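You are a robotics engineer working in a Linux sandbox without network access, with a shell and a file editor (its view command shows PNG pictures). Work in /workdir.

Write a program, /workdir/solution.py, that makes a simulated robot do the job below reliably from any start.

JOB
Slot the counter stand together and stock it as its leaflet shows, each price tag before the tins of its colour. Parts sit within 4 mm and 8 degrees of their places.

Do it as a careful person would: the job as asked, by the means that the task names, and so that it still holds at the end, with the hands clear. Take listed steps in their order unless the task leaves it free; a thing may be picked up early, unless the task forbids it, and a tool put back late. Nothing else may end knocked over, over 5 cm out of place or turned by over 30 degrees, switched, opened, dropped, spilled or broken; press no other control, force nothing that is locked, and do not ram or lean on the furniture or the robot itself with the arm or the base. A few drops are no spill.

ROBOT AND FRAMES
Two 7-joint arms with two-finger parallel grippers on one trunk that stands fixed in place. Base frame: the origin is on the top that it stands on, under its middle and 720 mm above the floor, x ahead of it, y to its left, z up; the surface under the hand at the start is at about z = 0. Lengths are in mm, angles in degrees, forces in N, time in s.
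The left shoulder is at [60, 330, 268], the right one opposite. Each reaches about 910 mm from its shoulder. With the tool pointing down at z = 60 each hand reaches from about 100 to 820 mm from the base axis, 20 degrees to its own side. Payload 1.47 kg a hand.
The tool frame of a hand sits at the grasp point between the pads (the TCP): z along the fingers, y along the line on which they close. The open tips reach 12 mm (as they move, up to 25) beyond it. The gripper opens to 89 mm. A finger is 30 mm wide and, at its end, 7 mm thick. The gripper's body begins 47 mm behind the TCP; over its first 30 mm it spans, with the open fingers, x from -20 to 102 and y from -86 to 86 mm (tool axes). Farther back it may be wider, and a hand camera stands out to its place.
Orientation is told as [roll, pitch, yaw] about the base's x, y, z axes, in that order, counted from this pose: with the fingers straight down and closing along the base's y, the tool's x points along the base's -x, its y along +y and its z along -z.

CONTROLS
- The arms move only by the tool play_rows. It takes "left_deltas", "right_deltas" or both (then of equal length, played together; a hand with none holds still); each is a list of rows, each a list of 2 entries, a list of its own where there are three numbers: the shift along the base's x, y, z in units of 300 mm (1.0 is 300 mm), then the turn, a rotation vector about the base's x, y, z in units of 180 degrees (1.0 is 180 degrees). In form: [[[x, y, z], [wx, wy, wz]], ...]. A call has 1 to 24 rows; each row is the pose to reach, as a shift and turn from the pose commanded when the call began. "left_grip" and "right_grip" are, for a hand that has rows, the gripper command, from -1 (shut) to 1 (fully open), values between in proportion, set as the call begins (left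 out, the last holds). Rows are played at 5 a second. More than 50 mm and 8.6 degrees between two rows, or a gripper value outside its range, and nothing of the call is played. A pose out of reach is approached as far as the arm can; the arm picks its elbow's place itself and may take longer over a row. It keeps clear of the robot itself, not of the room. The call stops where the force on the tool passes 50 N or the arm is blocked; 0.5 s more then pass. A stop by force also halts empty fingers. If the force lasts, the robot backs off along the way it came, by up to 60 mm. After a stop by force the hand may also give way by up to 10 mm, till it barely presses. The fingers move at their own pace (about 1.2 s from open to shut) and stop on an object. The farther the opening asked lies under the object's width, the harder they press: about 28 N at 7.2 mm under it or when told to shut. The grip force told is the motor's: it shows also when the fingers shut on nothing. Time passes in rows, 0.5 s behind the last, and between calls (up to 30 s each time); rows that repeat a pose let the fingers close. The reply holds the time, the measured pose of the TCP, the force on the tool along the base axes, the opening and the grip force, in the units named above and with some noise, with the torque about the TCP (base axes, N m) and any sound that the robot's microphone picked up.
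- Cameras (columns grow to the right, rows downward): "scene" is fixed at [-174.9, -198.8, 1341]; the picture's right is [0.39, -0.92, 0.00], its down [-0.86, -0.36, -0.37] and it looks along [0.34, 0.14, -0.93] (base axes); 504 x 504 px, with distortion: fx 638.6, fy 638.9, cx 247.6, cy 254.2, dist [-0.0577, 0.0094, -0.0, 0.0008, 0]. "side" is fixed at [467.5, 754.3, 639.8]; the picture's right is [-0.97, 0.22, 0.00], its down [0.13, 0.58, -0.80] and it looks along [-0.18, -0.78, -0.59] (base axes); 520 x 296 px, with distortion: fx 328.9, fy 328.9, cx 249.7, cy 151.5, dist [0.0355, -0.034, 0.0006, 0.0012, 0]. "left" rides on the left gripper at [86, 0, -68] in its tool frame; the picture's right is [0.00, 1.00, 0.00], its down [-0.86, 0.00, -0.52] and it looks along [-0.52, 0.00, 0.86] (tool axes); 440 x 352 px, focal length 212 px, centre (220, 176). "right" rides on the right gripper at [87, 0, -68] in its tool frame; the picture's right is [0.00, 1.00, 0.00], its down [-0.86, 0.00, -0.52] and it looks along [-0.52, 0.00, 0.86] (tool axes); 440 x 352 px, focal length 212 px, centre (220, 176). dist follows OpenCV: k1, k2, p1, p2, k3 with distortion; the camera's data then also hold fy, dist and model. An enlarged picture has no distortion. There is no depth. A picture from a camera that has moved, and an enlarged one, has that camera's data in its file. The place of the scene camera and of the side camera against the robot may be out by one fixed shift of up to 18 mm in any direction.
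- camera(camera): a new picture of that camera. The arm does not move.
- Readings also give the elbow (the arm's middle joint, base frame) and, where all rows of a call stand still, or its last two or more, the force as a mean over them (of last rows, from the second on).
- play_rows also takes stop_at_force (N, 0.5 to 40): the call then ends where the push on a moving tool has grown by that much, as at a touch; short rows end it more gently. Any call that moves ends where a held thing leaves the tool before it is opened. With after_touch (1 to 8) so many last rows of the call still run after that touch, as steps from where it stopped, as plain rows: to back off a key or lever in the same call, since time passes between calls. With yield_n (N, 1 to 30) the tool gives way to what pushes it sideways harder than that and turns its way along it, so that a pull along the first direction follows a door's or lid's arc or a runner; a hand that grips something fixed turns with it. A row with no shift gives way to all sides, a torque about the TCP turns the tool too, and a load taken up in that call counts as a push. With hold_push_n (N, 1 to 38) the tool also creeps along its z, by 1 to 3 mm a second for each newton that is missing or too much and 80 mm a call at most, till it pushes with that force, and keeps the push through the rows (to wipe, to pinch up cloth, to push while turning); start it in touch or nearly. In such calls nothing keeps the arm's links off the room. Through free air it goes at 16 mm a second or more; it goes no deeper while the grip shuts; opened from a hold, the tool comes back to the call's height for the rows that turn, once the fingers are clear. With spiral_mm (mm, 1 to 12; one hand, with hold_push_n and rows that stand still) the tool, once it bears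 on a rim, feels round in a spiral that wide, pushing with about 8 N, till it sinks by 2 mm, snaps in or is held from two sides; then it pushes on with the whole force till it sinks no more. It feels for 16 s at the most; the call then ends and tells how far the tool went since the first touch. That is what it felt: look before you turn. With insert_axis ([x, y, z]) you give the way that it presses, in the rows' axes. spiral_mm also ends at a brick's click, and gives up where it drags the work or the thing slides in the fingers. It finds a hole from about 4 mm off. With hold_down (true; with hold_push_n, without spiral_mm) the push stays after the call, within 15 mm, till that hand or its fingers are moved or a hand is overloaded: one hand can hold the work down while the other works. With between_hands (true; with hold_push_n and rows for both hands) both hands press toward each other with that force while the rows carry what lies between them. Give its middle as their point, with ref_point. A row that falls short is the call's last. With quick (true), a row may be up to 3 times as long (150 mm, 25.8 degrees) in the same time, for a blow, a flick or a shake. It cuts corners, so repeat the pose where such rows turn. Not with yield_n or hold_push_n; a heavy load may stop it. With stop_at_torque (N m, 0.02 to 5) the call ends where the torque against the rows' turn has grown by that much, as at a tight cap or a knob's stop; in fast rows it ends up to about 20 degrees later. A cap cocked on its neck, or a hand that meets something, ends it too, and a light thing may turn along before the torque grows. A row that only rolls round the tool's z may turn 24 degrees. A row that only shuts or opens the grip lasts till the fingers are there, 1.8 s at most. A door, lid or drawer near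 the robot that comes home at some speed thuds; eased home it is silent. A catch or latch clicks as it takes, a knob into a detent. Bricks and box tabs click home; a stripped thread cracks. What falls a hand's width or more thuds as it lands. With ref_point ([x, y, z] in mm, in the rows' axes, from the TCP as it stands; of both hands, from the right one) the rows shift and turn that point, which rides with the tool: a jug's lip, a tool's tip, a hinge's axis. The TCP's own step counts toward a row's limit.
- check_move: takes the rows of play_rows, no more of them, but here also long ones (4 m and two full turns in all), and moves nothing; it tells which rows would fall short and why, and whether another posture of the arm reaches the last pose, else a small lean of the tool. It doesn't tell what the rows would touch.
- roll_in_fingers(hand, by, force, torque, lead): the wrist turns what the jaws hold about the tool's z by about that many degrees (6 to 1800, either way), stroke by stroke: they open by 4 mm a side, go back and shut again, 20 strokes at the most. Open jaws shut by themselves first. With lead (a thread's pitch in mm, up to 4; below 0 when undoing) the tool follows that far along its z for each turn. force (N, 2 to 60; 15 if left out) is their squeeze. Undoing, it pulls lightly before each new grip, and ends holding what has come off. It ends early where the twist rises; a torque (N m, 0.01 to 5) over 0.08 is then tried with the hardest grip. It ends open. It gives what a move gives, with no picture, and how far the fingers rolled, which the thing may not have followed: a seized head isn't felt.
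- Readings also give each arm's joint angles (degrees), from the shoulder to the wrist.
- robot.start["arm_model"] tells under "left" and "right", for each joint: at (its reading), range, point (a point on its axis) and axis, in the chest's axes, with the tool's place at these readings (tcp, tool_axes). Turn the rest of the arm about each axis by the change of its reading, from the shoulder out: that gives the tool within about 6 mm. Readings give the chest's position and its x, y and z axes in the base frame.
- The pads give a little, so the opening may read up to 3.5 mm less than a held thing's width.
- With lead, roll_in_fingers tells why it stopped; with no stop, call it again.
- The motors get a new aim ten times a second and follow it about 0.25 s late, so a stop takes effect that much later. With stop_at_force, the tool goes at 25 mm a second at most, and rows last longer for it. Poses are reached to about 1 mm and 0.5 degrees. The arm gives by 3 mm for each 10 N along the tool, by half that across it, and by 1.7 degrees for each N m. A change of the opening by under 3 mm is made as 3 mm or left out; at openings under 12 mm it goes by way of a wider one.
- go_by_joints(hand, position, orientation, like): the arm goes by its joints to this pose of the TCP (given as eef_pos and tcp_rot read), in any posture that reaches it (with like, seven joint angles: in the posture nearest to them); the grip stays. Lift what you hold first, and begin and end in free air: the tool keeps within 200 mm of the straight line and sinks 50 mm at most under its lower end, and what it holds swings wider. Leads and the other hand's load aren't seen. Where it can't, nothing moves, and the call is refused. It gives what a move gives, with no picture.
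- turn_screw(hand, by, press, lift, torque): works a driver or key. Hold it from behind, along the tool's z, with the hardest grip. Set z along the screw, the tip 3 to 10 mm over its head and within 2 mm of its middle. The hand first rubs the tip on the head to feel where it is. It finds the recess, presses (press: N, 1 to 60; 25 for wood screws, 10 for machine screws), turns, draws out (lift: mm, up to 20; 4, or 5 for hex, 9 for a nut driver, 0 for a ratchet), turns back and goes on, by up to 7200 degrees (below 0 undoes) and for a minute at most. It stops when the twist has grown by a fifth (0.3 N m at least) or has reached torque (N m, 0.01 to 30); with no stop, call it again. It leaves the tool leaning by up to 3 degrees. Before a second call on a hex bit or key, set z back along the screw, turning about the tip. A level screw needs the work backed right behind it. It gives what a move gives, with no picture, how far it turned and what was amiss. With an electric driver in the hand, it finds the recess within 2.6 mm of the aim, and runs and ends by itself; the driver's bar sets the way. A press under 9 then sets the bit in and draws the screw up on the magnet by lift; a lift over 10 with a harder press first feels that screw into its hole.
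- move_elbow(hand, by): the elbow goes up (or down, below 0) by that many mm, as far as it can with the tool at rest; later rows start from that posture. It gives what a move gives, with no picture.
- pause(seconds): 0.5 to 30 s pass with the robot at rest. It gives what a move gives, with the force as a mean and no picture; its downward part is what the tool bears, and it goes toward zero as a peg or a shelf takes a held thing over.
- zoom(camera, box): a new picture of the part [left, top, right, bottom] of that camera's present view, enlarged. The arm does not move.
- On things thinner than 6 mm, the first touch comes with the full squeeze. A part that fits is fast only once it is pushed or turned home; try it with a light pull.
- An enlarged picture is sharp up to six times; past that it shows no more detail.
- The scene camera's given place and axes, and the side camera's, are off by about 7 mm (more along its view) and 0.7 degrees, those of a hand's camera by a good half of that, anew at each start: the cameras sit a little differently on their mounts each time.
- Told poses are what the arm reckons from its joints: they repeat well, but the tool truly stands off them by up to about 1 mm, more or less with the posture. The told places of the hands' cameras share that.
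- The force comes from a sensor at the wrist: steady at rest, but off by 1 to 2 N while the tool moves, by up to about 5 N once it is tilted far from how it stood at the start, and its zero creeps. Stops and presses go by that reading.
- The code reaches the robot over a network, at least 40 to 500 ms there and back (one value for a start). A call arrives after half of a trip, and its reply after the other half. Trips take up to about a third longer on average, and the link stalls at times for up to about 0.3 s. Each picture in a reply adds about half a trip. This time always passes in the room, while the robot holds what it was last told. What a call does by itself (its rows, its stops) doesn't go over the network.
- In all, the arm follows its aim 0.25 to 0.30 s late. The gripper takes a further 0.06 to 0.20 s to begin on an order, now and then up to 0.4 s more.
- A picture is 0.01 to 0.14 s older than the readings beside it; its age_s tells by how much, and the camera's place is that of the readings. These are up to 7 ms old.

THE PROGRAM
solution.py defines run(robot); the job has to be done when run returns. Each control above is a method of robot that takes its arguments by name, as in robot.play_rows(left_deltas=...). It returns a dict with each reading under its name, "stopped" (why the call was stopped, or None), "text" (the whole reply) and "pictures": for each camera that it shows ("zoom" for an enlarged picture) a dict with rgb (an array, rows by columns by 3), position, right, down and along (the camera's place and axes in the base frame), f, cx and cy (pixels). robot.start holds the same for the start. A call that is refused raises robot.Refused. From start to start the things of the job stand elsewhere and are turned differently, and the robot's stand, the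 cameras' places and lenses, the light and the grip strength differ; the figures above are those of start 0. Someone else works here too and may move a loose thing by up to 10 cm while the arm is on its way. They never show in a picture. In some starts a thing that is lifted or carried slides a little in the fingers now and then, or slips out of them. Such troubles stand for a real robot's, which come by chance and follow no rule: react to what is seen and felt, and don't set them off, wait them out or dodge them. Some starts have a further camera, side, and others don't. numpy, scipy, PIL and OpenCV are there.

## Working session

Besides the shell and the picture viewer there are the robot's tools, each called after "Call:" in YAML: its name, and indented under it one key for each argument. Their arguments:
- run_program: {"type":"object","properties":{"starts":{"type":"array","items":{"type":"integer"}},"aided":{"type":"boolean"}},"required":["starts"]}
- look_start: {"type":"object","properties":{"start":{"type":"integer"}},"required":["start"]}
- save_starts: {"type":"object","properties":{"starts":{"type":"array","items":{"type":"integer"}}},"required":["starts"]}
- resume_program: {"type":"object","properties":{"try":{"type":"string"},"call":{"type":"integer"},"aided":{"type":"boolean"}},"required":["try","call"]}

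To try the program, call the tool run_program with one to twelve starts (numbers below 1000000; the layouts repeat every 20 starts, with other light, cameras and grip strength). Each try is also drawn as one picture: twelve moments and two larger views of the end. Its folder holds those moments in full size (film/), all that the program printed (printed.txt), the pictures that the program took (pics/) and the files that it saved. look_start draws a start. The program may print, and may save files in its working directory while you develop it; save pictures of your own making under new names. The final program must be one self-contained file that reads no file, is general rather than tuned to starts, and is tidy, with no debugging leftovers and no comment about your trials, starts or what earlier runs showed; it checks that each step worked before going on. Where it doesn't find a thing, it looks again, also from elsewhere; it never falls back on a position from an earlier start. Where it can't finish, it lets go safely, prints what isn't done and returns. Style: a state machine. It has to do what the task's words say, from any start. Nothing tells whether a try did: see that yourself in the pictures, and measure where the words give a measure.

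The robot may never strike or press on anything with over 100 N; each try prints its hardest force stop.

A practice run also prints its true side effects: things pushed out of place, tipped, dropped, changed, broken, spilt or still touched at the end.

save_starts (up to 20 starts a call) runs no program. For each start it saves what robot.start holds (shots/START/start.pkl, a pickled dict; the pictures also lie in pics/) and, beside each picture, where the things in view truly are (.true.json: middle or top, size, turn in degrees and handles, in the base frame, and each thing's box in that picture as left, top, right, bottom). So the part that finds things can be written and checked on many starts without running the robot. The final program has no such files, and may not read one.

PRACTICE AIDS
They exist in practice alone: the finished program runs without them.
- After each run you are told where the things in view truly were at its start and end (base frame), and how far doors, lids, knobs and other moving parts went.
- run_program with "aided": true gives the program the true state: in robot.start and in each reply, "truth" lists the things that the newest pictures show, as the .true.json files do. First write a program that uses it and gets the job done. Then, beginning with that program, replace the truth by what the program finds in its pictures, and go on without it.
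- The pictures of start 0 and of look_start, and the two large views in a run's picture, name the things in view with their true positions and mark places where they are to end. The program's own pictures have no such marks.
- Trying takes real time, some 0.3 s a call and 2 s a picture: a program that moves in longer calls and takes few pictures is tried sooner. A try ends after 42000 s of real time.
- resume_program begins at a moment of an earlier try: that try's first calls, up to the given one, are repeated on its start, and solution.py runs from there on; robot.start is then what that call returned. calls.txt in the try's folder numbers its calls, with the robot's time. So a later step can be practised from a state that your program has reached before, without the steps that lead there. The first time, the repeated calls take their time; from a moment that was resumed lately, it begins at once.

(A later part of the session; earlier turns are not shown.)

```bash
cd /workdir && wc -l src/*.py && ls runs | tail -20 && cat dev/build.sh dev/mk.py dev/hook.py
```

```text
   224 src/10_geometry.py
   172 src/20_models.py
   122 src/30_kinematics.py
   323 src/40_vision.py
   295 src/50_arm.py
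   110 src/60_cell.py
    55 src/65_seats.py
   174 src/70_grips.py
   402 src/80_layout.py
   123 src/85_planner.py
   356 src/90_job.py
  2356 total
009_start31
010_start31
010_start34
011_start30
011_start31
011_start34
012_start0
013_start20
013_start23
014_start0
014_start23
015_start23
015_start4
016_start23
017_start23
018_start23
019_start23
020_start23
021_start20
021_start23
#!/bin/bash
cd /workdir; cat src/*.py "$@" > solution.py; python3 -c "import ast;ast.parse(open('solution.py').read())"; wc -l solution.py
# mk.py [runs/dir:state[:python]]... [python statements...]: builds solution.py with the hook, optionally resuming saved jobs
import sys,pickle,subprocess
R={}; rest=[]
for a in sys.argv[1:]:
    if not a.startswith('runs/'): rest.append(a); continue
    d,s,*code=a.split(':',2); j=pickle.load(open(d+'/jobs.pkl','rb'))[int(s)]
    t=float(open(d+'/calls.txt').read().split('\n')[j[1]-1].split()[1]); R[t]=(j,code[0] if code else 'pass'); print('resume',d[5:],j[0],'call',j[1],'t',t)
open('/tmp/hook_x.py','w').write(open('/workdir/dev/hook.py').read()+f'_RESUME={R!r}\nJob.MOST_SETBACKS={4 if R else 12}\n'+'\n'.join(rest)+'\n')
subprocess.run(['/workdir/dev/build.sh','/tmp/hook_x.py'])

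# ---- development hook
import pickle as _pk, time as _tm, traceback as _tb
_LOG=[]
def note(*a):
    _LOG.append(' '.join(np.array2string(np.asarray(x),precision=1,suppress_small=True,max_line_width=300) if isinstance(x,np.ndarray) else (f'{x:.2f}' if isinstance(x,float) else str(x)) for x in a))
    if _ECHO: print(_LOG[-1])
_ECHO=False
def support(views, body, bodies):
    """What shares of the body's edges and of its skin the views bear out, and what share they see."""
    edges = np.concatenate([view.match(body, bodies, 0.8)[2] for view in views])
    skin = apply(body.pose, body.shape.skin)
    colour = np.concatenate([view.read(view.likeness(body.colour), skin[view.sees(skin, bodies, body)])
                             for view in views])
    return edges.sum() / max(len(edges), 1), colour.sum() / max(len(colour), 1), len(edges) / len(body.shape.dots)


def _six(p): return np.r_[p[:3,3],Rotation.from_matrix(p[:3,:3]).as_euler('xyz',degrees=True)]
def _pack(r):
    r=dict(r); r['pictures']={k:{**p,'rgb':cv2.imencode('.png',np.asarray(p['rgb']))[1]} for k,p in (r.get('pictures') or {}).items()}; return r
class _Rec:
    def __init__(s,robot): s._r=robot; s.start=robot.start; s.Refused=robot.Refused; s.calls=[('start',{},_pack(robot.start))]
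    def __getattr__(s,name):
        def f(**kw):
            try: r=getattr(s._r,name)(**kw)
            except s.Refused as e: s.calls.append((name,kw,str(e))); note('#',len(s.calls)-1,name,'REFUSED',e); raise
            s.calls.append((name,kw,_pack(r)))
            h=kw.get('hand') or ('left' if 'left_deltas' in kw else 'right' if 'right_deltas' in kw else None)
            if name=='zoom': note('#',len(s.calls)-1,'zoom',kw['camera'],int(r['pictures']['zoom']['f']))
            if h and name!='check_move':
                j=np.array(r[h+'_joint angles'])
                note('#',len(s.calls)-1,name[:4],h[0],'t',r['time_s'],np.array(r[h+'_eef_pos']),np.array(r[h+'_tcp_rot']),'F',np.array(r[h+'_ft_force']),'gap',r[h+'_finger_gap'],j.round().astype(int),('OFF %d'%np.abs(j-kw['like']).max() if 'like' in kw and np.abs(j-kw['like']).max()>4 else ''),(r['stopped'] or '')[:60],*[l for l in r['text'].split('\n') if 'sound' in l or 'heard' in l])
            return r
        return f
_search=search
def search(views,body,*a,**k):
    t=_tm.process_time(); m=_search(views,body,*a,**k); note('search',body.name,len(views),'merit',float(m),_six(body.pose),np.array(support(views,body,[*{*a[0],body}]))*100,'cpu',_tm.process_time()-t); return m
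_rpv=read_plan_view
def read_plan_view(v,l,*a):
    r=_rpv(v,l,*a); note('plan view',r[0],float(r[1]),_six(l.pose)); return r
_CELL=[]; _STATES=[]
_ci=Cell.__init__
def _init(s,robot): _ci(s,robot); _CELL.append(s)
Cell.__init__=_init
def snap(label):
    c=_CELL[-1]; _STATES.append((label,len(getattr(c.robot,'calls',[])),{n:(k.pose,k.cast) for n,k in c.cameras.items()},[(b.name,None if b.own_pose is None else b.pose,b.base is not None) for b in c.bodies]))
def _wrap_state(name):
    f=getattr(Job,name)
    def g(s):
        snap(name); _keep(s,name); m=s.move; note('==',len(_STATES)-1,name,'t',s.cell.readings['time_s'],m.part.name if m and name not in('choose','inspect') else '')
        try: r=f(s)
        except Setback as e: note('!! SETBACK',e); raise
        m=s.move
        if name=='choose' and r is State.REACH: note('MOVE',m.part.name,m.arm.hand,'cost',int(m.cost),_six(m.part.pose),'->',m.seat.name if m.seat else _six(m.goal),'grip',_six(m.grip@DOWN))
        if name=='aim': note('hold err',_six(m.grip@m.arm.hold))
        if name in('press','set_down'): note('depth',float((m.part.pose-m.goal)[2,3]))
        return r
    setattr(Job,name,g)
for _s in State:
    if _s.value: _wrap_state(_s.value)
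_gauge=Layout.gauge
def _gauge2(s,v,part,*a): r=_gauge(s,v,part,*a); note('  gauge',part.name,float(r),len(v)); return r
Layout.gauge=_gauge2
_sits=Job.sits
def _sits2(s,part,seat): r=_sits(s,part,seat); note('sits',part.name,r,_six(inv(s.layout.foot.pose@seat.pose)@part.pose)); return r
Job.sits=_sits2
_climb=climb
def climb(views,body,bodies,*a):
    import sys
    p=body.pose; m=_climb(views,body,bodies,*a); who=sys._getframe(1).f_code.co_name
    if who not in('search','gauge'): note(' ',who+'0'*(who=='gauge'),body.name,float(m),_six(inv(p)@body.pose),(np.array(support(views,body,bodies))*100).astype(int))
    return m
import io as _io
_NAMED={k:v for k,v in list(globals().items()) if isinstance(v,Shape) or (isinstance(v,type) and v.__module__==Job.__module__)}
_NAMED.update({'CROSS'+k:v for k,v in CROSS.items()}); _NAMED.update({'State.'+k.name:k for k in State})
_IDS={id(v):k for k,v in _NAMED.items()}
def _plain(x,memo):
    if id(x) in _IDS: return ('N',_IDS[id(x)])
    if isinstance(x,(list,tuple,set)): return ('L',type(x),[_plain(y,memo) for y in x])
    if isinstance(x,dict): return ('D',[(_plain(k,memo),_plain(v,memo)) for k,v in x.items() if not(isinstance(k,str) and k=='pictures')])
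    if id(type(x)) in _IDS:
        if id(x) not in memo:
            memo[id(x)]=None
            memo[id(x)]=(_IDS[id(type(x))],{k:_plain(v,memo) for k,v in vars(x).items() if k not in('robot','overview','rgb','maps','chroma','brightness','slopes','screens')})
        return ('O',id(x))
    return ('V',x)
def _keep(job,name):
    memo={}; top=_plain(job,memo); _JOBS.append((name,_BASE+len(job.cell.robot.calls)-1,_pk.dumps((top,memo))))
def _revive(blob,robot):
    top,memo=_pk.loads(blob); objs={k:object.__new__(_NAMED[v[0]]) for k,v in memo.items()}
    def f(x): return _NAMED[x[1]] if x[0]=='N' else x[1](map(f,x[2])) if x[0]=='L' else {f(k):f(v) for k,v in x[1]} if x[0]=='D' else objs[x[1]] if x[0]=='O' else x[1]
    for k,v in memo.items(): vars(objs[k]).update({a:f(b) for a,b in v[1].items()})
    job=f(top); job.cell.robot=robot; job.layout.overview=[]; _CELL.append(job.cell); return job
_JOBS=[]; _BASE=0; _RESUME=None; _DROPS={}; _STOP=None; _MORE=1
class _Halt(BaseException): pass
_carry=Job.carry
def _carry2(s):
    """_DROPS: name -> list of shares of the way at which the fingers open"""
    m=s.move; arm=m.arm
    if _DROPS and m.seat:
        share=_DROPS.pop(0)
        if share is not None:
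            follow=Arm.follow
            def part_way(a,way):
                if a is not arm: return follow(a,way)
                t=share*(len(way)-1); k=min(int(t),len(way)-2); follow(a,np.vstack([way[:k+1],way[k]+(t-k)*(way[k+1]-way[k])]))
                note('DROP',m.part.name,_six(m.part.pose)); a.set_gap(m.width+12); a.set_gap(0); raise Setback('dropped')
            Arm.follow=part_way
            try: s.hover(m.goal,inv(arm.hold))
            finally: Arm.follow=follow
    return _carry(s)
Job.carry=_carry2
_choose=Job.choose
def _choose2(s):
    if _STOP is not None and sum(x.part is not None for x in s.seats)>=_STOP: snap('choose'); _keep(s,'choose'); raise _Halt
    return _choose(s)
Job.choose=_choose2
def run(robot):
    rec=_Rec(robot)
    try:
        if _RESUME:
            j,code=_RESUME[min(_RESUME,key=lambda t:abs(t-robot.start['time_s']))]; exec(code+f';_BASE={j[1]}',globals()); job=_revive(j[2],rec)
            if _MORE: globals()['_STOP']=sum(x.part is not None for x in job.seats)+_MORE
            job.setbacks=0; job.run(State(j[0]))
        else: Job(rec).run()
    except _Halt: pass
    except Exception: note(_tb.format_exc()); print(_tb.format_exc()[-700:])
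    finally:
        snap('end'); _pk.dump(_STATES,open('states.pkl','wb')); _pk.dump(_JOBS,open('jobs.pkl','wb'))
        open('log.txt','w').write('\n'.join(_LOG)+'\n'); _pk.dump(rec.calls,open('calls.pkl','wb'))
```

```bash
cd /workdir && cat src/90_job.py
```

```text
# ----------------------------------------------------------- state machine

class State(Enum):
    """Each state is the name of its method in Job."""
    DRAW_IN = "draw_in"
    CALIBRATE = "calibrate"
    CHART = "chart"
    CHOOSE = "choose"
    REACH = "reach"
    GRASP = "grasp"
    SLIDE = "slide"
    CARRY = "carry"
    HAND_OVER = "hand_over"
    AIM = "aim"
    LOWER = "lower"
    PRESS = "press"
    EASE_OFF = "ease_off"
    SET_DOWN = "set_down"
    RELEASE = "release"
    CHECK = "check"
    INSPECT = "inspect"
    RECOVER = "recover"
    GIVE_UP = "give_up"
    DONE = None


class Job:
    """The state machine. Each state does one step, checks it, and returns the next state."""

    SEAT_SHIFT, SEAT_TURN, SIDE_LEAN = 3.2, 6.5, 1.5  # how well a part has to sit
    MOST_TRIES, MOST_SETBACKS = 12, 40
    NUDGES = 1.5 * np.array([0 * X, 0 * X, X, -X, Y, -Y])  # added to the aim, after so many misses

    def __init__(self, robot):
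        self.cell = Cell(robot)
        self.layout = Layout(self.cell)
        self.planner = Planner(self.cell, self.layout)
        self.seats, self.move = [], None
        self.spot = None  # the tool pose at which the hand is to work next
        self.resume, self.setbacks, self.misses = State.DRAW_IN, 0, 0

    def run(self, state=State.DRAW_IN):
        while state is not State.DONE:
            try:
                state = getattr(self, state.value)()
            except Setback as setback:
                print(f"Setback: {setback}.")
                self.setbacks += 1
                state = State.RECOVER if self.setbacks < self.MOST_SETBACKS else State.GIVE_UP

    # getting to know the place

    def draw_in(self):
        for arm in self.cell.arms.values():
            arm.draw_in()
        self.resume = State.CALIBRATE
        return self.resume

    def calibrate(self):
        self.layout.take_overview()
        self.layout.find_anywhere(self.layout.foot, np.arange(0, 360, 7.5))
        self.layout.calibrate()
        self.resume = State.CHART
        return self.resume

    def chart(self):
        self.layout.find_surroundings()
        self.layout.find_boards()
        self.layout.find_goods()
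        self.seats = seats_for(self.layout.flavours)
        self.resume = State.INSPECT
        return State.CHOOSE

    # one part

    def choose(self):
        seat = next((seat for seat in self.seats if seat.part is None), None)
        if seat is None:
            return State.INSPECT
        seat.tries += 1
        if seat.tries > self.MOST_TRIES:
            return State.GIVE_UP
        self.layout.update(seat.name)
        self.move, self.misses = self.planner.next_move(seat), 0
        return State.REACH

    def hover(self, pose, grip):
        """Bring the hand over the place where it holds the part in that pose."""
        arm, part, tool = self.move.arm, self.move.part, pose @ grip
        self.spot = tool
        height = clear_height(part.shape, pose, [body for body in self.cell.obstacles() if body is not part])
        arm.travel(*posture(arm.hand, moved(tool, np.outer((height, height / 2, 0), way_up(tool)))))

    def second_look(self, pose, towards):
        """A station of the other hand's camera, or else of the scene's, to see the part at about that pose."""
        arm = self.move.arm
        busy = posture(arm.hand, moved(pose @ self.move.grip, np.outer((0, 70, 140), Z)))
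        try:
            return self.cell.look(edge_points(self.move.part), towards, [arm.other],
                                  np.vstack([arm.joints, busy[~np.isnan(busy[:, 0])]]))
        except Unseen:
            return self.cell.station("scene")

    def confirm(self):
        """Measure the loose part under the hand; False if it isn't there."""
        cell, part = self.cell, self.move.part
        views = cell.shoot(cell.station(self.move.arm.hand), part.corners, 1)
        if share_in_sight(views, part, cell.known()) < 0.15:
            views += cell.shoot(self.second_look(part.pose, SLANTS), part.corners, 1)
        return self.layout.confirm(views, part, resting_play(part))

    def reach(self):
        move, planned = self.move, self.move.part.pose
        move.arm.set_gap(move.width + move.play)
        self.hover(planned, move.grip)
        if not self.layout.audit(self.cell.shoot(self.cell.station(move.arm.hand))):
            return State.CHOOSE
        return State.GRASP if self.confirm() and apart(planned, move.part.pose)[0] < 6 else State.CHOOSE

    def close_on(self, move, pose):
        """Bring the fingers round the part, which has that pose, and shut them."""
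        arm, tool = move.arm, pose @ move.grip
        arm.glide(moved(tool, 45 * way_up(tool)), 15)
        arm.feel_to(tool, 4)
        arm.set_gap(0)
        if not -3.5 < arm.gap - move.width < 3:
            arm.set_gap(max(arm.gap, move.width) + move.play)
            raise Setback(f"the fingers missed the {move.part.name}")
        arm.other.load = None
        arm.load, arm.hold = move.part, inv(move.grip)

    def let_go(self, move):
        arm = move.arm
        arm.load = None
        arm.set_gap(move.width + move.play)
        arm.glide(moved(arm.target, 45 * way_up(arm.target)), 8)

    def check_hold(self):
        arm = self.move.arm
        if arm.gap < self.move.width / 2:
            self.layout.lose(arm.load)
            arm.load = self.spot = None
            raise Setback(f"the {self.move.part.name} slipped out of the fingers")

    def height(self):
        """How high the part is over its goal."""
        return self.move.part.place[2] - self.move.goal[2, 3]

    def engaged(self):
        """Whether the part is so far in its seat that pulling it out could take others along."""
        move = self.move
        return bool(move.seat and self.height() < move.seat.lead - 7 and apart(move.part.pose, move.goal)[1] < 12
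                    and norm((move.part.pose - move.goal)[:2, 3]) < 8)

    def grasp(self):
        move, arm, source = self.move, self.move.arm, self.layout.squared(self.move.part)
        self.close_on(move, source)
        if move.slides:
            return State.SLIDE
        if self.engaged():
            return State.AIM
        tool = arm.target
        arm.feel_to(moved(tool, 30 * Z), force=15)
        arm.glide(moved(tool, clear_height(move.part.shape, source, self.cell.obstacles()) * Z), 15)
        return State.CARRY

    def slide(self):
        arm = self.move.arm
        arm.feel_to(moved(arm.target, 2 * Z), force=15)
        arm.feel_to(moved(arm.target, (self.move.goal - self.move.part.pose)[:3, 3] * [1, 1, 0]), force=10)
        return State.SET_DOWN

    def carry(self):
        move = self.move
        self.check_hold()
        self.hover(move.goal, inv(move.arm.hold))
        self.check_hold()
        return State.HAND_OVER if move.then else State.AIM if move.seat else State.SET_DOWN

    def hand_over(self):
        """Hold the part out, measure it, and take it with the other hand."""
        cell, part, give, take = self.cell, self.move.part, self.move, self.move.then
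        give.arm.glide(give.goal @ inv(give.arm.hold), 15)
        take.arm.set_gap(take.width + 2 * take.play)
        tool = part.pose @ take.grip
        start = posture(take.arm.hand, moved(tool, [PASSING_WAY * way_up(tool)]))[0]
        take.arm.follow(None if np.isnan(start[0]) else take.arm.route(start))
        views = [view for hand in HANDS for view in cell.shoot(cell.station(hand), part.corners, 1)]
        self.check_hold()
        scan(views, part, cell.known(), slid(give.arm.tool, give.arm.hold, 12), 1.5)
        if climb(views, part, cell.known(), 3 * ANY_WAY) < self.layout.SURE:
            raise Setback(f"the {part.name} is not seen in the fingers")
        give.arm.hold = inv(give.arm.tool) @ part.pose
        self.close_on(take, part.pose)
        self.move, self.misses = take, 0
        self.let_go(give)
        give.arm.park()
        return State.CARRY

    def watch(self):
        """Views of the seat and the part, from the working hand and from the other one."""
        move, arm, cell = self.move, self.move.arm, self.cell
        corners = apply(move.goal, move.part.shape.corners)
        points = np.vstack([corners, corners + (move.seat.lead + 6) * Z, move.goal[:3, 3] + grid(*[(-40, 40)] * 3)])
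        views, ways = cell.shoot(cell.station(arm.hand), points, 1), move.seat.watched_from(self.layout.foot)
        for towards in [ways] if share_in_sight(views, move.part, cell.known()) > 0.1 else [ways[:1], ways[-1:]]:
            views += cell.shoot(self.second_look(move.goal, towards), points, 1)
        return views

    def aim(self):
        """Come down to just over the seat, and measure how the part hangs against it."""
        move, arm, part, foot = self.move, self.move.arm, self.move.part, self.layout.foot
        in_foot, before = inv(foot.pose) @ move.goal, foot.pose
        if self.height() > move.seat.lead + 8:
            self.layout.follow_foot(self.cell.shoot(self.cell.station(arm.hand)))
            move.goal = foot.pose @ in_foot
            if apart(before, foot.pose)[0] > 8:
                return State.CARRY
            arm.feel_to(moved(move.goal @ inv(arm.hold), (move.seat.lead + 6) * Z))
        merit = self.layout.gauge(self.watch(), part, held_play(arm.hold),
                                  slid(arm.tool, arm.hold, 32 if self.misses else 16))
        move.goal = foot.pose @ in_foot
        self.check_hold()
        if merit < self.layout.SURE:
            raise Setback(f"the {part.name} is not seen in the fingers")
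        arm.hold = inv(arm.tool) @ part.pose
        if hand_room((move.goal @ inv(arm.hold))[None], arm.gap, self.cell.obstacles())[0] < -1:
            raise Setback(f"the {part.name} has slid too far in the fingers")
        return State.LOWER

    def lower(self):
        """Lead the part into its seat with a light touch."""
        move, arm = self.move, self.move.arm
        for offset in move.seat.way_from(self.height()):
            offset = self.layout.foot.pose[:3, :3] @ (offset + self.NUDGES[self.misses % len(self.NUDGES)])
            if arm.glide(moved(move.goal @ inv(arm.hold), offset), 2, stop_at_force=min(8 + 2 * self.misses, 20)):
                return State.EASE_OFF
        return State.PRESS

    def press(self):
        """Press the part down until it bears, and tell by the depth whether it is home."""
        move, arm = self.move, self.move.arm
        weight = arm.force[2]
        for force in move.seat.pushes:
            stopped = arm.glide(moved(move.goal @ inv(arm.hold), -(5 + 0.45 * force) * Z), 2, stop_at_force=force)
            self.check_hold()
            if self.height() < 1.5:
                break
        if self.height() > 2.5 or not (stopped or arm.force[2] > weight + 3):
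            return State.EASE_OFF
        if arm.force[2] > weight + 2:
            arm.glide(moved(arm.tool, 0.5 * Z))
        return State.RELEASE

    def ease_off(self):
        """Draw back a little from what is in the part's way, to measure again."""
        self.check_hold()
        self.misses += 1
        if self.misses >= len(self.NUDGES):
            raise Setback(f"the {self.move.part.name} did not go home")
        self.move.arm.glide(moved(self.move.arm.tool, 4 * Z))
        return State.AIM

    def set_down(self):
        """Let the part down in a spare place until it bears."""
        arm = self.move.arm
        tool = moved(arm.target, -2 * Z) if self.move.slides else self.move.goal @ inv(arm.hold)
        if not self.move.slides:
            arm.feel_to(moved(tool, 10 * Z), 4)
        weight = arm.force[2]
        if not (arm.glide(moved(tool, -8 * Z), 2, stop_at_force=4) or arm.force[2] > weight + 2):
            raise Setback(f"the {self.move.part.name} found nothing to rest on")
        self.check_hold()
        return State.RELEASE

    def release(self):
        self.let_go(self.move)
        return State.CHECK

    def check(self):
        move, arm, part = self.move, self.move.arm, self.move.part
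        if move.seat is None:
            self.confirm()
        elif self.layout.gauge(self.watch(), part, resting_play(part)) < self.layout.SURE:
            self.layout.lose(part)
        elif self.sits(part, move.seat):
            move.seat.part = part
            part.rest_on(self.layout.foot)
        self.spot = None
        arm.rise()
        return State.CHOOSE

    def sits(self, part, seat):
        pose = inv(self.layout.foot.pose @ seat.pose) @ part.pose
        turn = max(angle(pose[:3, 2], Z), 0 if part.shape is TIN else angle(np.abs(pose[:3, 0]), X))
        return norm(pose[:3, 3]) < self.SEAT_SHIFT and turn < (
            self.SIDE_LEAN if part.shape is SIDE and part.base is None else self.SEAT_TURN)

    # the end, and trouble

    def inspect(self):
        """Look over all that is built; what is out of its seat is done again."""
        layout, done = self.layout, [seat for seat in self.seats if seat.part]
        views = layout.look_at_stand()
        for seat in done:
            if layout.gauge(views, seat.part, resting_play(seat.part)) < layout.SURE or not self.sits(seat.part, seat):
                layout.lose(seat.part)
                seat.part = None
        if not all(seat.part for seat in self.seats):
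            return State.CHOOSE
        for arm in self.cell.arms.values():
            arm.park()
        print("The stand is built and stocked.")
        return State.DONE

    def recover(self):
        """Get the hands clear; then go on with the part in hand, put it aside, or take stock."""
        move = self.move
        if move and move.arm.load:
            self.check_hold()
            if self.engaged():
                return State.RELEASE
        for arm in self.cell.arms.values():
            arm.rise()
        self.misses += 1
        if move and move.arm.load and self.misses < 3 and not move.slides:
            return State.CARRY
        if self.spot is not None:
            move.arm.sore_spots.append(self.spot)
            self.spot = None
        if not (move and move.arm.load):
            return self.resume
        self.move = self.planner.put_aside(move) or move
        return State.CARRY if self.misses < 12 else State.GIVE_UP

    def give_up(self):
        """Set down what is held, clear the hands and tell what is left to do."""
        if self.move and self.move.arm.load:
            arm, aside = self.move.arm, not self.engaged() and self.planner.put_aside(self.move)
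            with suppress(Setback):
                if aside:
                    self.hover(aside.goal, aside.grip)
            with suppress(Setback):
                arm.glide(moved(arm.tool, -arm.load.corners[:, 2].min() * Z), 3, stop_at_force=4)
                self.let_go(self.move)
        for arm in self.cell.arms.values():
            with suppress(Setback):
                arm.rise()
                arm.park()
        left = [seat.name for seat in self.seats if seat.part is None] if self.seats else ["the whole stand"]
        print("Not done:", ", ".join(left) or "the last look over the stand")
        return State.DONE


def run(robot):
    Job(robot).run()
```

```bash
cd /workdir && cat src/80_layout.py
```

```text
# ------------------------------------------------------------------ layout

SLANTS = apply(yaws(np.arange(0, 360, 45)), [(0.7, 0, 1)])[:, 0]  # directions to look down from


def tilted(circle_part, step, tilts):
    """Turns with each of the tilts about a part's length, at headings over so many degrees."""
    return (yaws(np.arange(0, circle_part, step))[:, None] @ pose_of(turn=np.outer(tilts, X))).reshape(-1, 4, 4)


def levelled(pose):
    """The pose turned the least way, so that one of its axes stands upright."""
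    axis = pose[:3, np.abs(pose[2, :3]).argmax()]
    axis = axis * np.sign(axis[2])
    return pose_of(pose[:3, 3], unit(np.cross(axis, Z)) * angle(axis, Z)) @ moved(pose, -pose[:3, 3])


def around(place, reach, height):
    """Points that fill a box on the table round a place."""
    return grid(span(reach, reach), span(reach, reach), (2, height)) + place * [1, 1, 0]


def edge_points(body, most=60):
    return apply(body.pose, body.shape.dots[thinned(len(body.shape.dots), most)])


def resting_play(part):
    """How far a part at rest may well be off from where it was seen, in its own six directions."""
    level = np.sqrt(1 - np.minimum(part.pose[2, :3] ** 2, 1))
    turns = {TIN: (0.5, 0.5, 0), TAG: (3, 1, 3)}.get(part.shape, (1, 0.4, 0.6))
    return np.r_[0.8 + 2.2 * level, turns]


def slid(tool, hold, reach):
    """Poses to which a part may have slid and turned between the pads."""
    steps = reach * grid(span(1, 0.1), [0], span(0.6, 0.15), [0], span(1, 0.125), [0])
    return tool @ pose_of(steps[:, :3] + 12 * Z, steps[:, 3:]) @ pose_of(-12 * Z) @ hold


def held_play(hold):
    """The same for a part in the fingers, which can slide and turn between the pads."""
    across = np.minimum(np.abs(hold[1, :3]), 1)
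    return np.r_[2 + 3 * np.sqrt(1 - across**2), 0.5 + 2.5 * across]


class Layout:
    """The things of the job, and the ways to find them."""

    AREA = np.array([[110, -560], [560, 560]])
    ABSENT, SURE, PLAIN = 0.13, 0.3, 0.55  # the merits of a thing that is gone, found, and beyond doubt
    STATION_PLAY = np.array([0.6, 0.6, 0.6, 0.08, 0.08, 0.08])

    def __init__(self, cell):
        self.cell = cell
        self.foot, self.leaflet = Body("stand foot", FOOT, "grey"), Body("leaflet", LEAFLET, "paper")
        self.rack, self.tray = Body("board rack", RACK, "wood"), Body("tray", TRAY, "grey")
        self.crates, self.carton = Body("crates", CRATES, "blue"), Body("carton", CARTON)
        self.boards = [Body("header board", CROSS["header"], "brown"),
                       Body("side board", SIDE, "red"), Body("side board", SIDE, "red"),
                       Body("middle board", CROSS["middle"], "orange"), Body("front board", CROSS["front"], "cream")]
        self.tins = [Body(f"{flavour} tin", TIN, flavour) for flavour in FLAVOURS * 2]
        self.tags = [Body(f"{flavour} tag", TAG, flavour) for flavour in FLAVOURS]
        self.parts = self.boards + self.tins + self.tags
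        cell.bodies += [self.foot, self.leaflet, self.rack, self.tray, self.crates, self.carton, *self.parts]
        self.overview, self.flavours, self.last_seen, self.missing = [], None, {}, set()

    def places(self, step, heights=(0,), near=None, reach=0):
        """Places all over the work area, or round one place."""
        low, high = self.AREA if near is None else near[:2] + [[-reach], [reach]]
        return grid(np.arange(low[0], high[0], step), np.arange(low[1], high[1], step), heights)

    def find(self, views, body, places, turns, play, tries=4, sure=SURE):
        """Search for a body; it is left out of the model if it isn't found."""
        body.base = None
        found = search(views, body, self.cell.known(), places, turns, play, tries) > sure
        if not found:
            body.pose = None
        return found

    def wider_looks(self):
        """The wide views of the work area, again and again, each time with one more from elsewhere."""
        yield self.overview
        for y, side in ((0, 0.5), (-280, 0.3), (280, -0.3), (0, -0.5), (-280, -0.2), (280, 0.2)):
            station = self.cell.look(around(np.array([330, y, 0]), 170, 60), [(-0.3, side, 1)])
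            self.overview += self.cell.shoot(station)
            yield self.overview

    def from_two_sides(self, points, towards, grain=0.5):
        """Views of the points from about one of the directions, and from the far side of that."""
        first = self.cell.look(points, towards)
        views = self.cell.shoot(first, points, grain)
        back = 0.6 * unit((points.mean(0) - first.pose[:3, 3]) * [1, 1, 0]) + Z
        return views + self.cell.shoot(self.cell.look(points, apply(yaws([-60, 0, 60]), [back])[:, 0]), points, grain)

    # the foot and the cameras

    def find_anywhere(self, body, headings):
        if not any(self.find(views, body, self.places(10), yaws(headings), np.array([9, 9, 0, 0, 0, 5]), 6, 0.25)
                   for views in self.wider_looks()):
            raise Unseen(f"the {body.name} is not to be seen")

    def take_overview(self):
        for arm in self.cell.arms.values():
            arm.park()
        self.overview = self.cell.shoot(self.cell.station("scene"), grid(*self.AREA.T, [0]))

    def sight_foot(self, station):
        """Close views of the foot, and where its corners show in the first of them."""
        foot, wide = self.foot, self.cell.shoot(station, around(self.foot.place, 260, 40), 3)
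        station.camera.balance(wide[0])
        if not self.find(wide, foot, self.places(7, near=foot.place, reach=100),
                         yaws(heading(foot.pose) + span(6, 6), heading(foot.pose) + 180 + span(6, 6)),
                         np.array([6, 6, 6, 0.6, 0.6, 3]), 6):
            raise Unseen("the stand's foot is lost from sight")
        views = self.cell.shoot(station, foot.corners)
        fit(views, [foot], [foot], {foot: np.array([9, 9, 9, 1, 1, 2])}, (4, 2.5, 1.5, 1))
        corners = views[0].pixels(foot.corners)
        foot.pose = pose_of(foot.place * [1, 1, 0], heading(foot.pose) * Z)
        return views, corners

    def calibrate(self):
        """Look at the foot from several sides, to learn where it is and how each camera sits."""
        cell, foot, sightings = self.cell, self.foot, []
        for arm in cell.arms.values():
            for towards in ((0, 0.7, 1), (-0.55, 0, 1), (0, -0.7, 1))[::SENSE[arm.hand]]:
                station = cell.look(edge_points(foot), [towards], [arm])
                sightings.append(self.sight_foot(station))
                self.overview += cell.shoot(station)
            arm.park()
        placed = foot.pose
        try:
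            sightings.append(self.sight_foot(cell.station("scene")))
        except Unseen:
            self.overview = [view for view in self.overview if view.camera.name in HANDS]
        foot.pose = placed
        views = [view for some, _ in sightings for view in some]
        play = {foot: np.array([20, 20, 0.2, 0.02, 0.02, 5]),
                **{view.camera: np.array([9, 9, 9, 0.8, 0.8, 0.8]) for view in views}}
        starts = [thing.pose for thing in play]

        def misses(state):
            for (thing, scale), start, step in zip(play.items(), starts, state.reshape(-1, 6)):
                thing.pose = start @ pose_of(*(scale * step).reshape(2, 3))
            return np.concatenate([state, *((some[0].pixels(foot.corners) - corners).ravel() / 20
                                            for some, corners in sightings)])

        misses(least_squares(misses, np.zeros(6 * len(play))).x)
        fit(views, [foot], [foot], {**play, **{view.station: self.STATION_PLAY for view in views}})

    # the surroundings

    def read_leaflet(self):
        """Find the leaflet and read from it the flavours' order, left to right."""
        cell, leaflet = self.cell, self.leaflet
        places = grid(np.arange(380, 620, 7), np.arange(-200, 460, 7), [0])
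        poses = (pose_of(places)[:, None] @ yaws(span(16, 8) - 90)).reshape(-1, 4, 4)
        for views in self.wider_looks():
            if read_plan_view(views, leaflet, cell.known(), poses)[1] > 0.3:
                points = apply(leaflet.pose @ SHEET, grid((-100, 210), (0, 200), [1]))
                close = cell.shoot(cell.look(points, [(leaflet.pose @ SHEET)[:3, 2] + Z]), points, 1.2)
                steps = grid(span(24, 3), span(24, 3), [0], [0], [0], span(12, 4))
                near = leaflet.pose @ pose_of(steps[:, :3], steps[:, 3:])
                self.flavours, score = read_plan_view(close, leaflet, cell.known(), near)
                if score > 0.5:
                    climb(close + views, leaflet, cell.known(), np.array([8, 14, 0, 0, 0, 7]))
                    return
            leaflet.pose = None
        raise Unseen("the leaflet is not to be read")

    def find_crates(self):
        """Place the crates where the views turn blue across their edges."""
        poses = pose_of(grid(np.arange(320, 560, 5), np.arange(-520, -40, 5), [0]), -90 * Z)
        inward, scores = 10 * CRATES.ways[:, [1, 0, 2]], 0
        for view in self.overview:
            blue = cv2.morphologyEx(np.float32(view.likeness("blue") > 0.3), cv2.MORPH_CLOSE, np.ones((15, 15)))
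            clear = (1 - blue) * open_pixels(view, self.crates, self.cell.known(), 0)
            scores += (view.read(blue, apply(poses, CRATES.dots + inward))
                       * view.read(clear, apply(poses, CRATES.dots - inward))).mean(-1)
        if scores.max() > 0.3:
            self.crates.pose = self.carton.pose = poses[scores > 0.9 * scores.max()].mean(0)

    def find_surroundings(self):
        self.read_leaflet()
        self.find_crates()
        self.find_anywhere(self.rack, np.arange(-180, 0, 7.5))
        self.cell.keep_out = [HEAD, LOW_ZONE]

    # loose parts

    def ways_to_rest(self, part, near, reach):
        """How a part may rest, the likeliest first: places, turns, play, and a bonus to its merit."""
        def anywhere(step, heights):
            return self.places(step, heights, near, reach)

        half = part.shape.high
        if part in self.last_seen:
            last = self.last_seen[part]
            yield last[:3, 3] + grid(span(9, 3), span(9, 3), span(4, 4)), [moved(last, -last[:3, 3])], 3 * ANY_WAY, 0.02
        if part.shape is TIN:
            yield anywhere(6, [half[2] + 2]), yaws([-90]), (5, 5, 2, 0.5, 0.5, 0), 0.08
            yield anywhere(7, [half[1] + 2]), tilted(180, 12, [90]), (5, 2, 5, 2, 7, 0), 0
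        elif part.shape is TAG:
            rail = grid(span(100, 3), [RAIL_Y], [RAIL_TOP + TAG_BRIDGE - half[2]])
            yield apply(self.tray.pose, rail), yaws([heading(self.tray.pose)]), (3, 2, 1, 1, 0.3, 1), 0.1
            yield anywhere(5, [half[2] + 2]), tilted(180, 15, [0]), (4, 4, 2, 1, 0.3, 8), 0.04
            yield anywhere(5, [half[1] + 2]), tilted(180, 15, [90]), (4, 2, 4, 1, 8, 0.3), 0.04
            yield anywhere(5, [half[2]]), tilted(180, 15, (-60, -30, 30, 60)), (4, 4, 4, 15, 6, 10), 0
        else:
            rows = apply(self.rack.pose, grid(span(120, 6), span(100, 3), [RACK_TOP + half[2]]))
            ways = heading(self.rack.pose) + np.array([0, 180] if part.shape is SIDE else [0])
            yield rows, yaws(*(way + span(4, 2) for way in ways)), (5, 2.5, 0.5, 0.3, 0.2, 1), 0.1
            yield anywhere(10, [half[1] + 4]), tilted(360, 8, (-90, 90)), (8, 5, 8, 4, 5, 3), 0

    def find_part(self, views, part, near=None, reach=0):
        """Search for a part round a place, or all over the work area."""
        best, part.base = (self.SURE + 0.05, None), None
        for places, turns, play, bonus in self.ways_to_rest(part, near, reach):
            merit = search(views, part, self.cell.known(), places, np.array(turns), np.array(play)) + bonus
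            best = max(best, (merit, part.pose), key=lambda result: result[0])
            if bonus >= 0.08 and merit > self.PLAIN:
                break
        part.pose = best[1]
        return part.pose is not None

    def find_boards(self):
        views = self.from_two_sides(apply(self.rack.pose, grid((-130, 130), (-100, 100), (8, 130))),
                                    [(-0.15, 0.45, 1), (-0.15, -0.45, 1)])
        for board in self.boards:
            self.find_part(views, board)
        climb(views, self.rack, self.cell.known(), np.array([9, 9, 0, 0, 0, 2]))
        self.reconcile(views, [self.rack, *self.boards])

    def find_goods(self):
        for views in self.wider_looks():
            found = [tin.place for tin in self.tins if self.find_part(views, tin)]
            if len(found) > 2:
                break
        else:
            raise Unseen("the tins are not to be seen")
        middle = np.mean(found, 0) * [1, 1, 0] - 30 * X
        views = self.from_two_sides(middle + grid((-130, 110), (-140, 170), (12, 60)), [(0, 0.4, 1), (0, -0.4, 1)])
        views += [view for view in self.overview if view.camera.name == "scene"]
        for tin in self.tins:
            if tin.pose is None or not self.confirm(views, tin, np.array([3, 3, 2, 0.3, 0.3, 0])):
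                self.find_part(views, tin, middle, 230)
        self.find_tray(views, middle)
        self.reconcile(views, [self.tray, *self.tins])
        for tag in self.tags:
            self.find_part(views, tag, self.tray.place, 230)

    def find_tray(self, views, near):
        """Its rail hardly shows, so the tins tell which way it faces: they stand towards its back."""
        tray, play = self.tray, np.array([8, 8, 0, 0, 0, 4])
        if not self.find(views, tray, self.places(8, near=near, reach=80), yaws(np.arange(-180, 0, 6)), play, 4, 0.2):
            raise Unseen("the tray is not to be seen")
        if sum(apply(inv(tray.pose), tin.place)[1] for tin in self.tins if tin.pose is not None) < 0:
            tray.pose = tray.pose @ pose_of(turn=180 * Z)
            climb(views, tray, self.cell.known(), play / 2)

    def reconcile(self, views, bodies):
        """Fit the bodies and the places of the cameras together, so that the views agree."""
        bodies = [body for body in bodies if body.pose is not None]
        fit(views, bodies, self.cell.known(), {**{view.station: 2 * self.STATION_PLAY for view in views},
                                               **{body: resting_play(body) for body in bodies}}, (3, 2, 1.5, 1))

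    def lose(self, part):
        """Take a part out of the model, and remember where to look for it."""
        self.last_seen[part], self.cell.keep_out = part.pose, [HEAD, LOW_ZONE]
        part.base = None
        part.pose = None

    def confirm(self, views, part, play):
        """Fit a part to the views; it counts as lost if they don't show it about where it should be."""
        start = part.pose
        if climb(views, part, self.cell.known(), play) > self.SURE:
            return True
        part.pose = start
        self.lose(part)
        return False

    def audit(self, views):
        """Lose each loose part that the views should show but don't; True if all are there."""
        bodies, loose = self.cell.known(), self.cell.obstacles()
        missing = [part for part in self.parts
                   if part in loose and part.base is None and share_in_sight(views, part, bodies) > 0.2
                   and evidence(views, part, bodies, part.pose[None], 2).prod() < self.ABSENT**2]
        for part in missing:
            self.lose(part)
        return not missing

    def follow(self, views, body):
        """Search round its place for a thing that holds parts, in case it has been moved."""
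        bodies = self.cell.known()
        merit, start = climb(views, body, bodies, np.array([3, 3, 0, 0, 0, 1])), body.pose
        if search(views, body, bodies, self.places(6, near=body.place, reach=115),
                  yaws(heading(start) + span(40, 5)), np.array([5, 5, 0, 0, 0, 3])) < max(merit + 0.08, 0.25):
            body.pose = start

    def seek(self, part):
        """Look for a lost part where it was last seen, and then all over the work area."""
        for arm in self.cell.arms.values():
            arm.rise()
        holder = self.rack if part in self.boards else self.tray
        near = self.last_seen.get(part, holder.pose)[:3, 3]
        views = self.from_two_sides(around(near, 150, 70), [(-0.3, 0.4, 1), (-0.3, -0.4, 1)])
        self.audit(views)
        for body in (self.foot, self.rack, self.tray):
            if share_in_sight(views, body, self.cell.known()) > 0.4:
                self.follow(views, body)
        for lost in sorted(self.last_seen, key=self.parts.index):
            if lost.own_pose is None and norm(self.last_seen[lost][:2, 3] - near[:2]) < 200:
                self.find_part(views, lost, near, 220)
        if part.own_pose is None:
            self.take_overview()
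            if not any(self.find_part(views, part) for views in self.wider_looks()):
                self.missing.add(part)

    def study_tag(self, tag):
        """Look closely at a tag's ends, to learn just how it lies and which of its edges is the open one."""
        cell, views = self.cell, []
        points = apply(tag.pose, 1.3 * TAG.corners)
        for end in (-1, 1):
            face = apply(tag.pose, grid([end * (TAG_HALF[0] + 1)], (-4, 4), span(12, 6)))
            views += cell.shoot(cell.look(face, [0.7 * end * tag.pose[:3, 0] + Z]), points)
        results, stations = [], {view.station: self.STATION_PLAY for view in views}
        for level, turn in itertools.product((False, True), (0, 180)):
            tag.pose = max(results, key=lambda result: result[0], default=(0, tag.pose))[1] @ pose_of(turn=turn * X)
            if level:
                tag.pose = levelled(tag.pose)
            turns = 0.3 + 4 * np.abs(tag.pose[2, :3]) if level else (8, 4, 4)
            climb(views, tag, cell.known(), np.r_[4, 4, 5, turns])
            fit(views, [tag], cell.known(), {tag: np.r_[3, 3, 3, turns], **stations})
            merit = evidence(views, tag, cell.known(), tag.pose[None], 0.3).mean()
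            results.append((merit + 0.03 * tag.pose[2, 2] + 0.04 * level, tag.pose))
        tag.pose = max(results, key=lambda result: result[0])[1]
        return self.confirm(views, tag, 0.3 * ANY_WAY)

    def squared(self, part):
        """The part's pose without the slight tilt that its measurement may have."""
        level = levelled(part.pose)
        return level if apart(level, part.pose)[1] < 4.5 else part.pose

    def stands_ready(self, part):
        """Whether a part stands upright; a tag has to be on the tray's rail as well."""
        pose = inv(self.tray.pose) @ part.pose
        return pose[2, 2] > 0.97 and (part.shape is not TAG or abs(pose[1, 3] - RAIL_Y) < 4 and pose[2, 3] > 21)

    def update(self, name):
        """Find what is lost, and make sure of the next part if it is a tag that lies about."""
        for part in 2 * self.parts:
            if part.own_pose is None and (part.name == name or part not in self.missing):
                self.seek(part)
        if not any(part.name == name and part.base is None for part in self.cell.known()):
            raise Unseen(f"the {name} is not to be seen")
        self.cell.keep_out = [HEAD]
        for tag in self.tags:
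            if tag.name == name and not self.stands_ready(tag) and not self.study_tag(tag):
                raise Unseen(f"the {name} is not where it was")

    # the stand

    def built(self):
        return [self.foot] + [part for part in self.parts if part.base is self.foot]

    def stand_shows(self, views):
        """Fit the stand to the views; True if they show it about where it should be."""
        foot, bodies = self.foot, self.cell.known()
        fit(views, self.built(), bodies, {foot: np.array([3, 3, 0.5, 0, 0, 0.6])}, (4, 2.5, 1.5))
        merits = [merit_of(views, body, bodies) for body in self.built() if share_in_sight(views, body, bodies) > 0.1]
        return bool(merits) and max(np.median(merits), merits[0] - 0.1) > self.SURE

    def follow_foot(self, views):
        """Make sure where the stand is; it may have been moved."""
        foot = self.foot
        foot.pose = start = pose_of(foot.place * [1, 1, 0], heading(foot.pose) * Z)
        if not self.stand_shows(views):
            self.follow(views, foot)
            if not self.stand_shows(views):
                foot.pose = start
                raise Unseen("the stand is not where it was")

    def look_at_stand(self):
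        """Views of all that is built, from the front and from behind."""
        self.follow_foot(self.cell.shoot(self.cell.look(around(self.foot.place, 190, 60), [Z])))
        points = np.vstack([edge_points(body, 16) for body in self.built()])
        return self.from_two_sides(points, [Z - 0.7 * self.foot.pose[:3, 1]])

    def gauge(self, views, part, play, poses=()):
        """Measure a part against the stand, in the frame of the first view; returns the part's merit."""
        foot, bodies = self.foot, self.cell.known()
        frames = {foot: np.array([3, 3, 1, 0.1, 0.1, 0.6]),
                  **{view.station: 3 * self.STATION_PLAY for view in views if view.station is not views[0].station}}
        fit(views, self.built(), bodies, frames, (4, 2.5, 1.5))
        results = [(climb(views, part, bodies, play), part.pose)]
        if len(poses):
            scan(views, part, bodies, poses, 1.5)
            results.append((climb(views, part, bodies, play / 2) - 0.01, part.pose))
        part.pose = max(results, key=lambda result: result[0])[1]
        fit(views, [*self.built(), part], bodies, {**frames, part: play / 2}, (1.5, 1, 0.7))
        return merit_of(views, part, bodies)
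```

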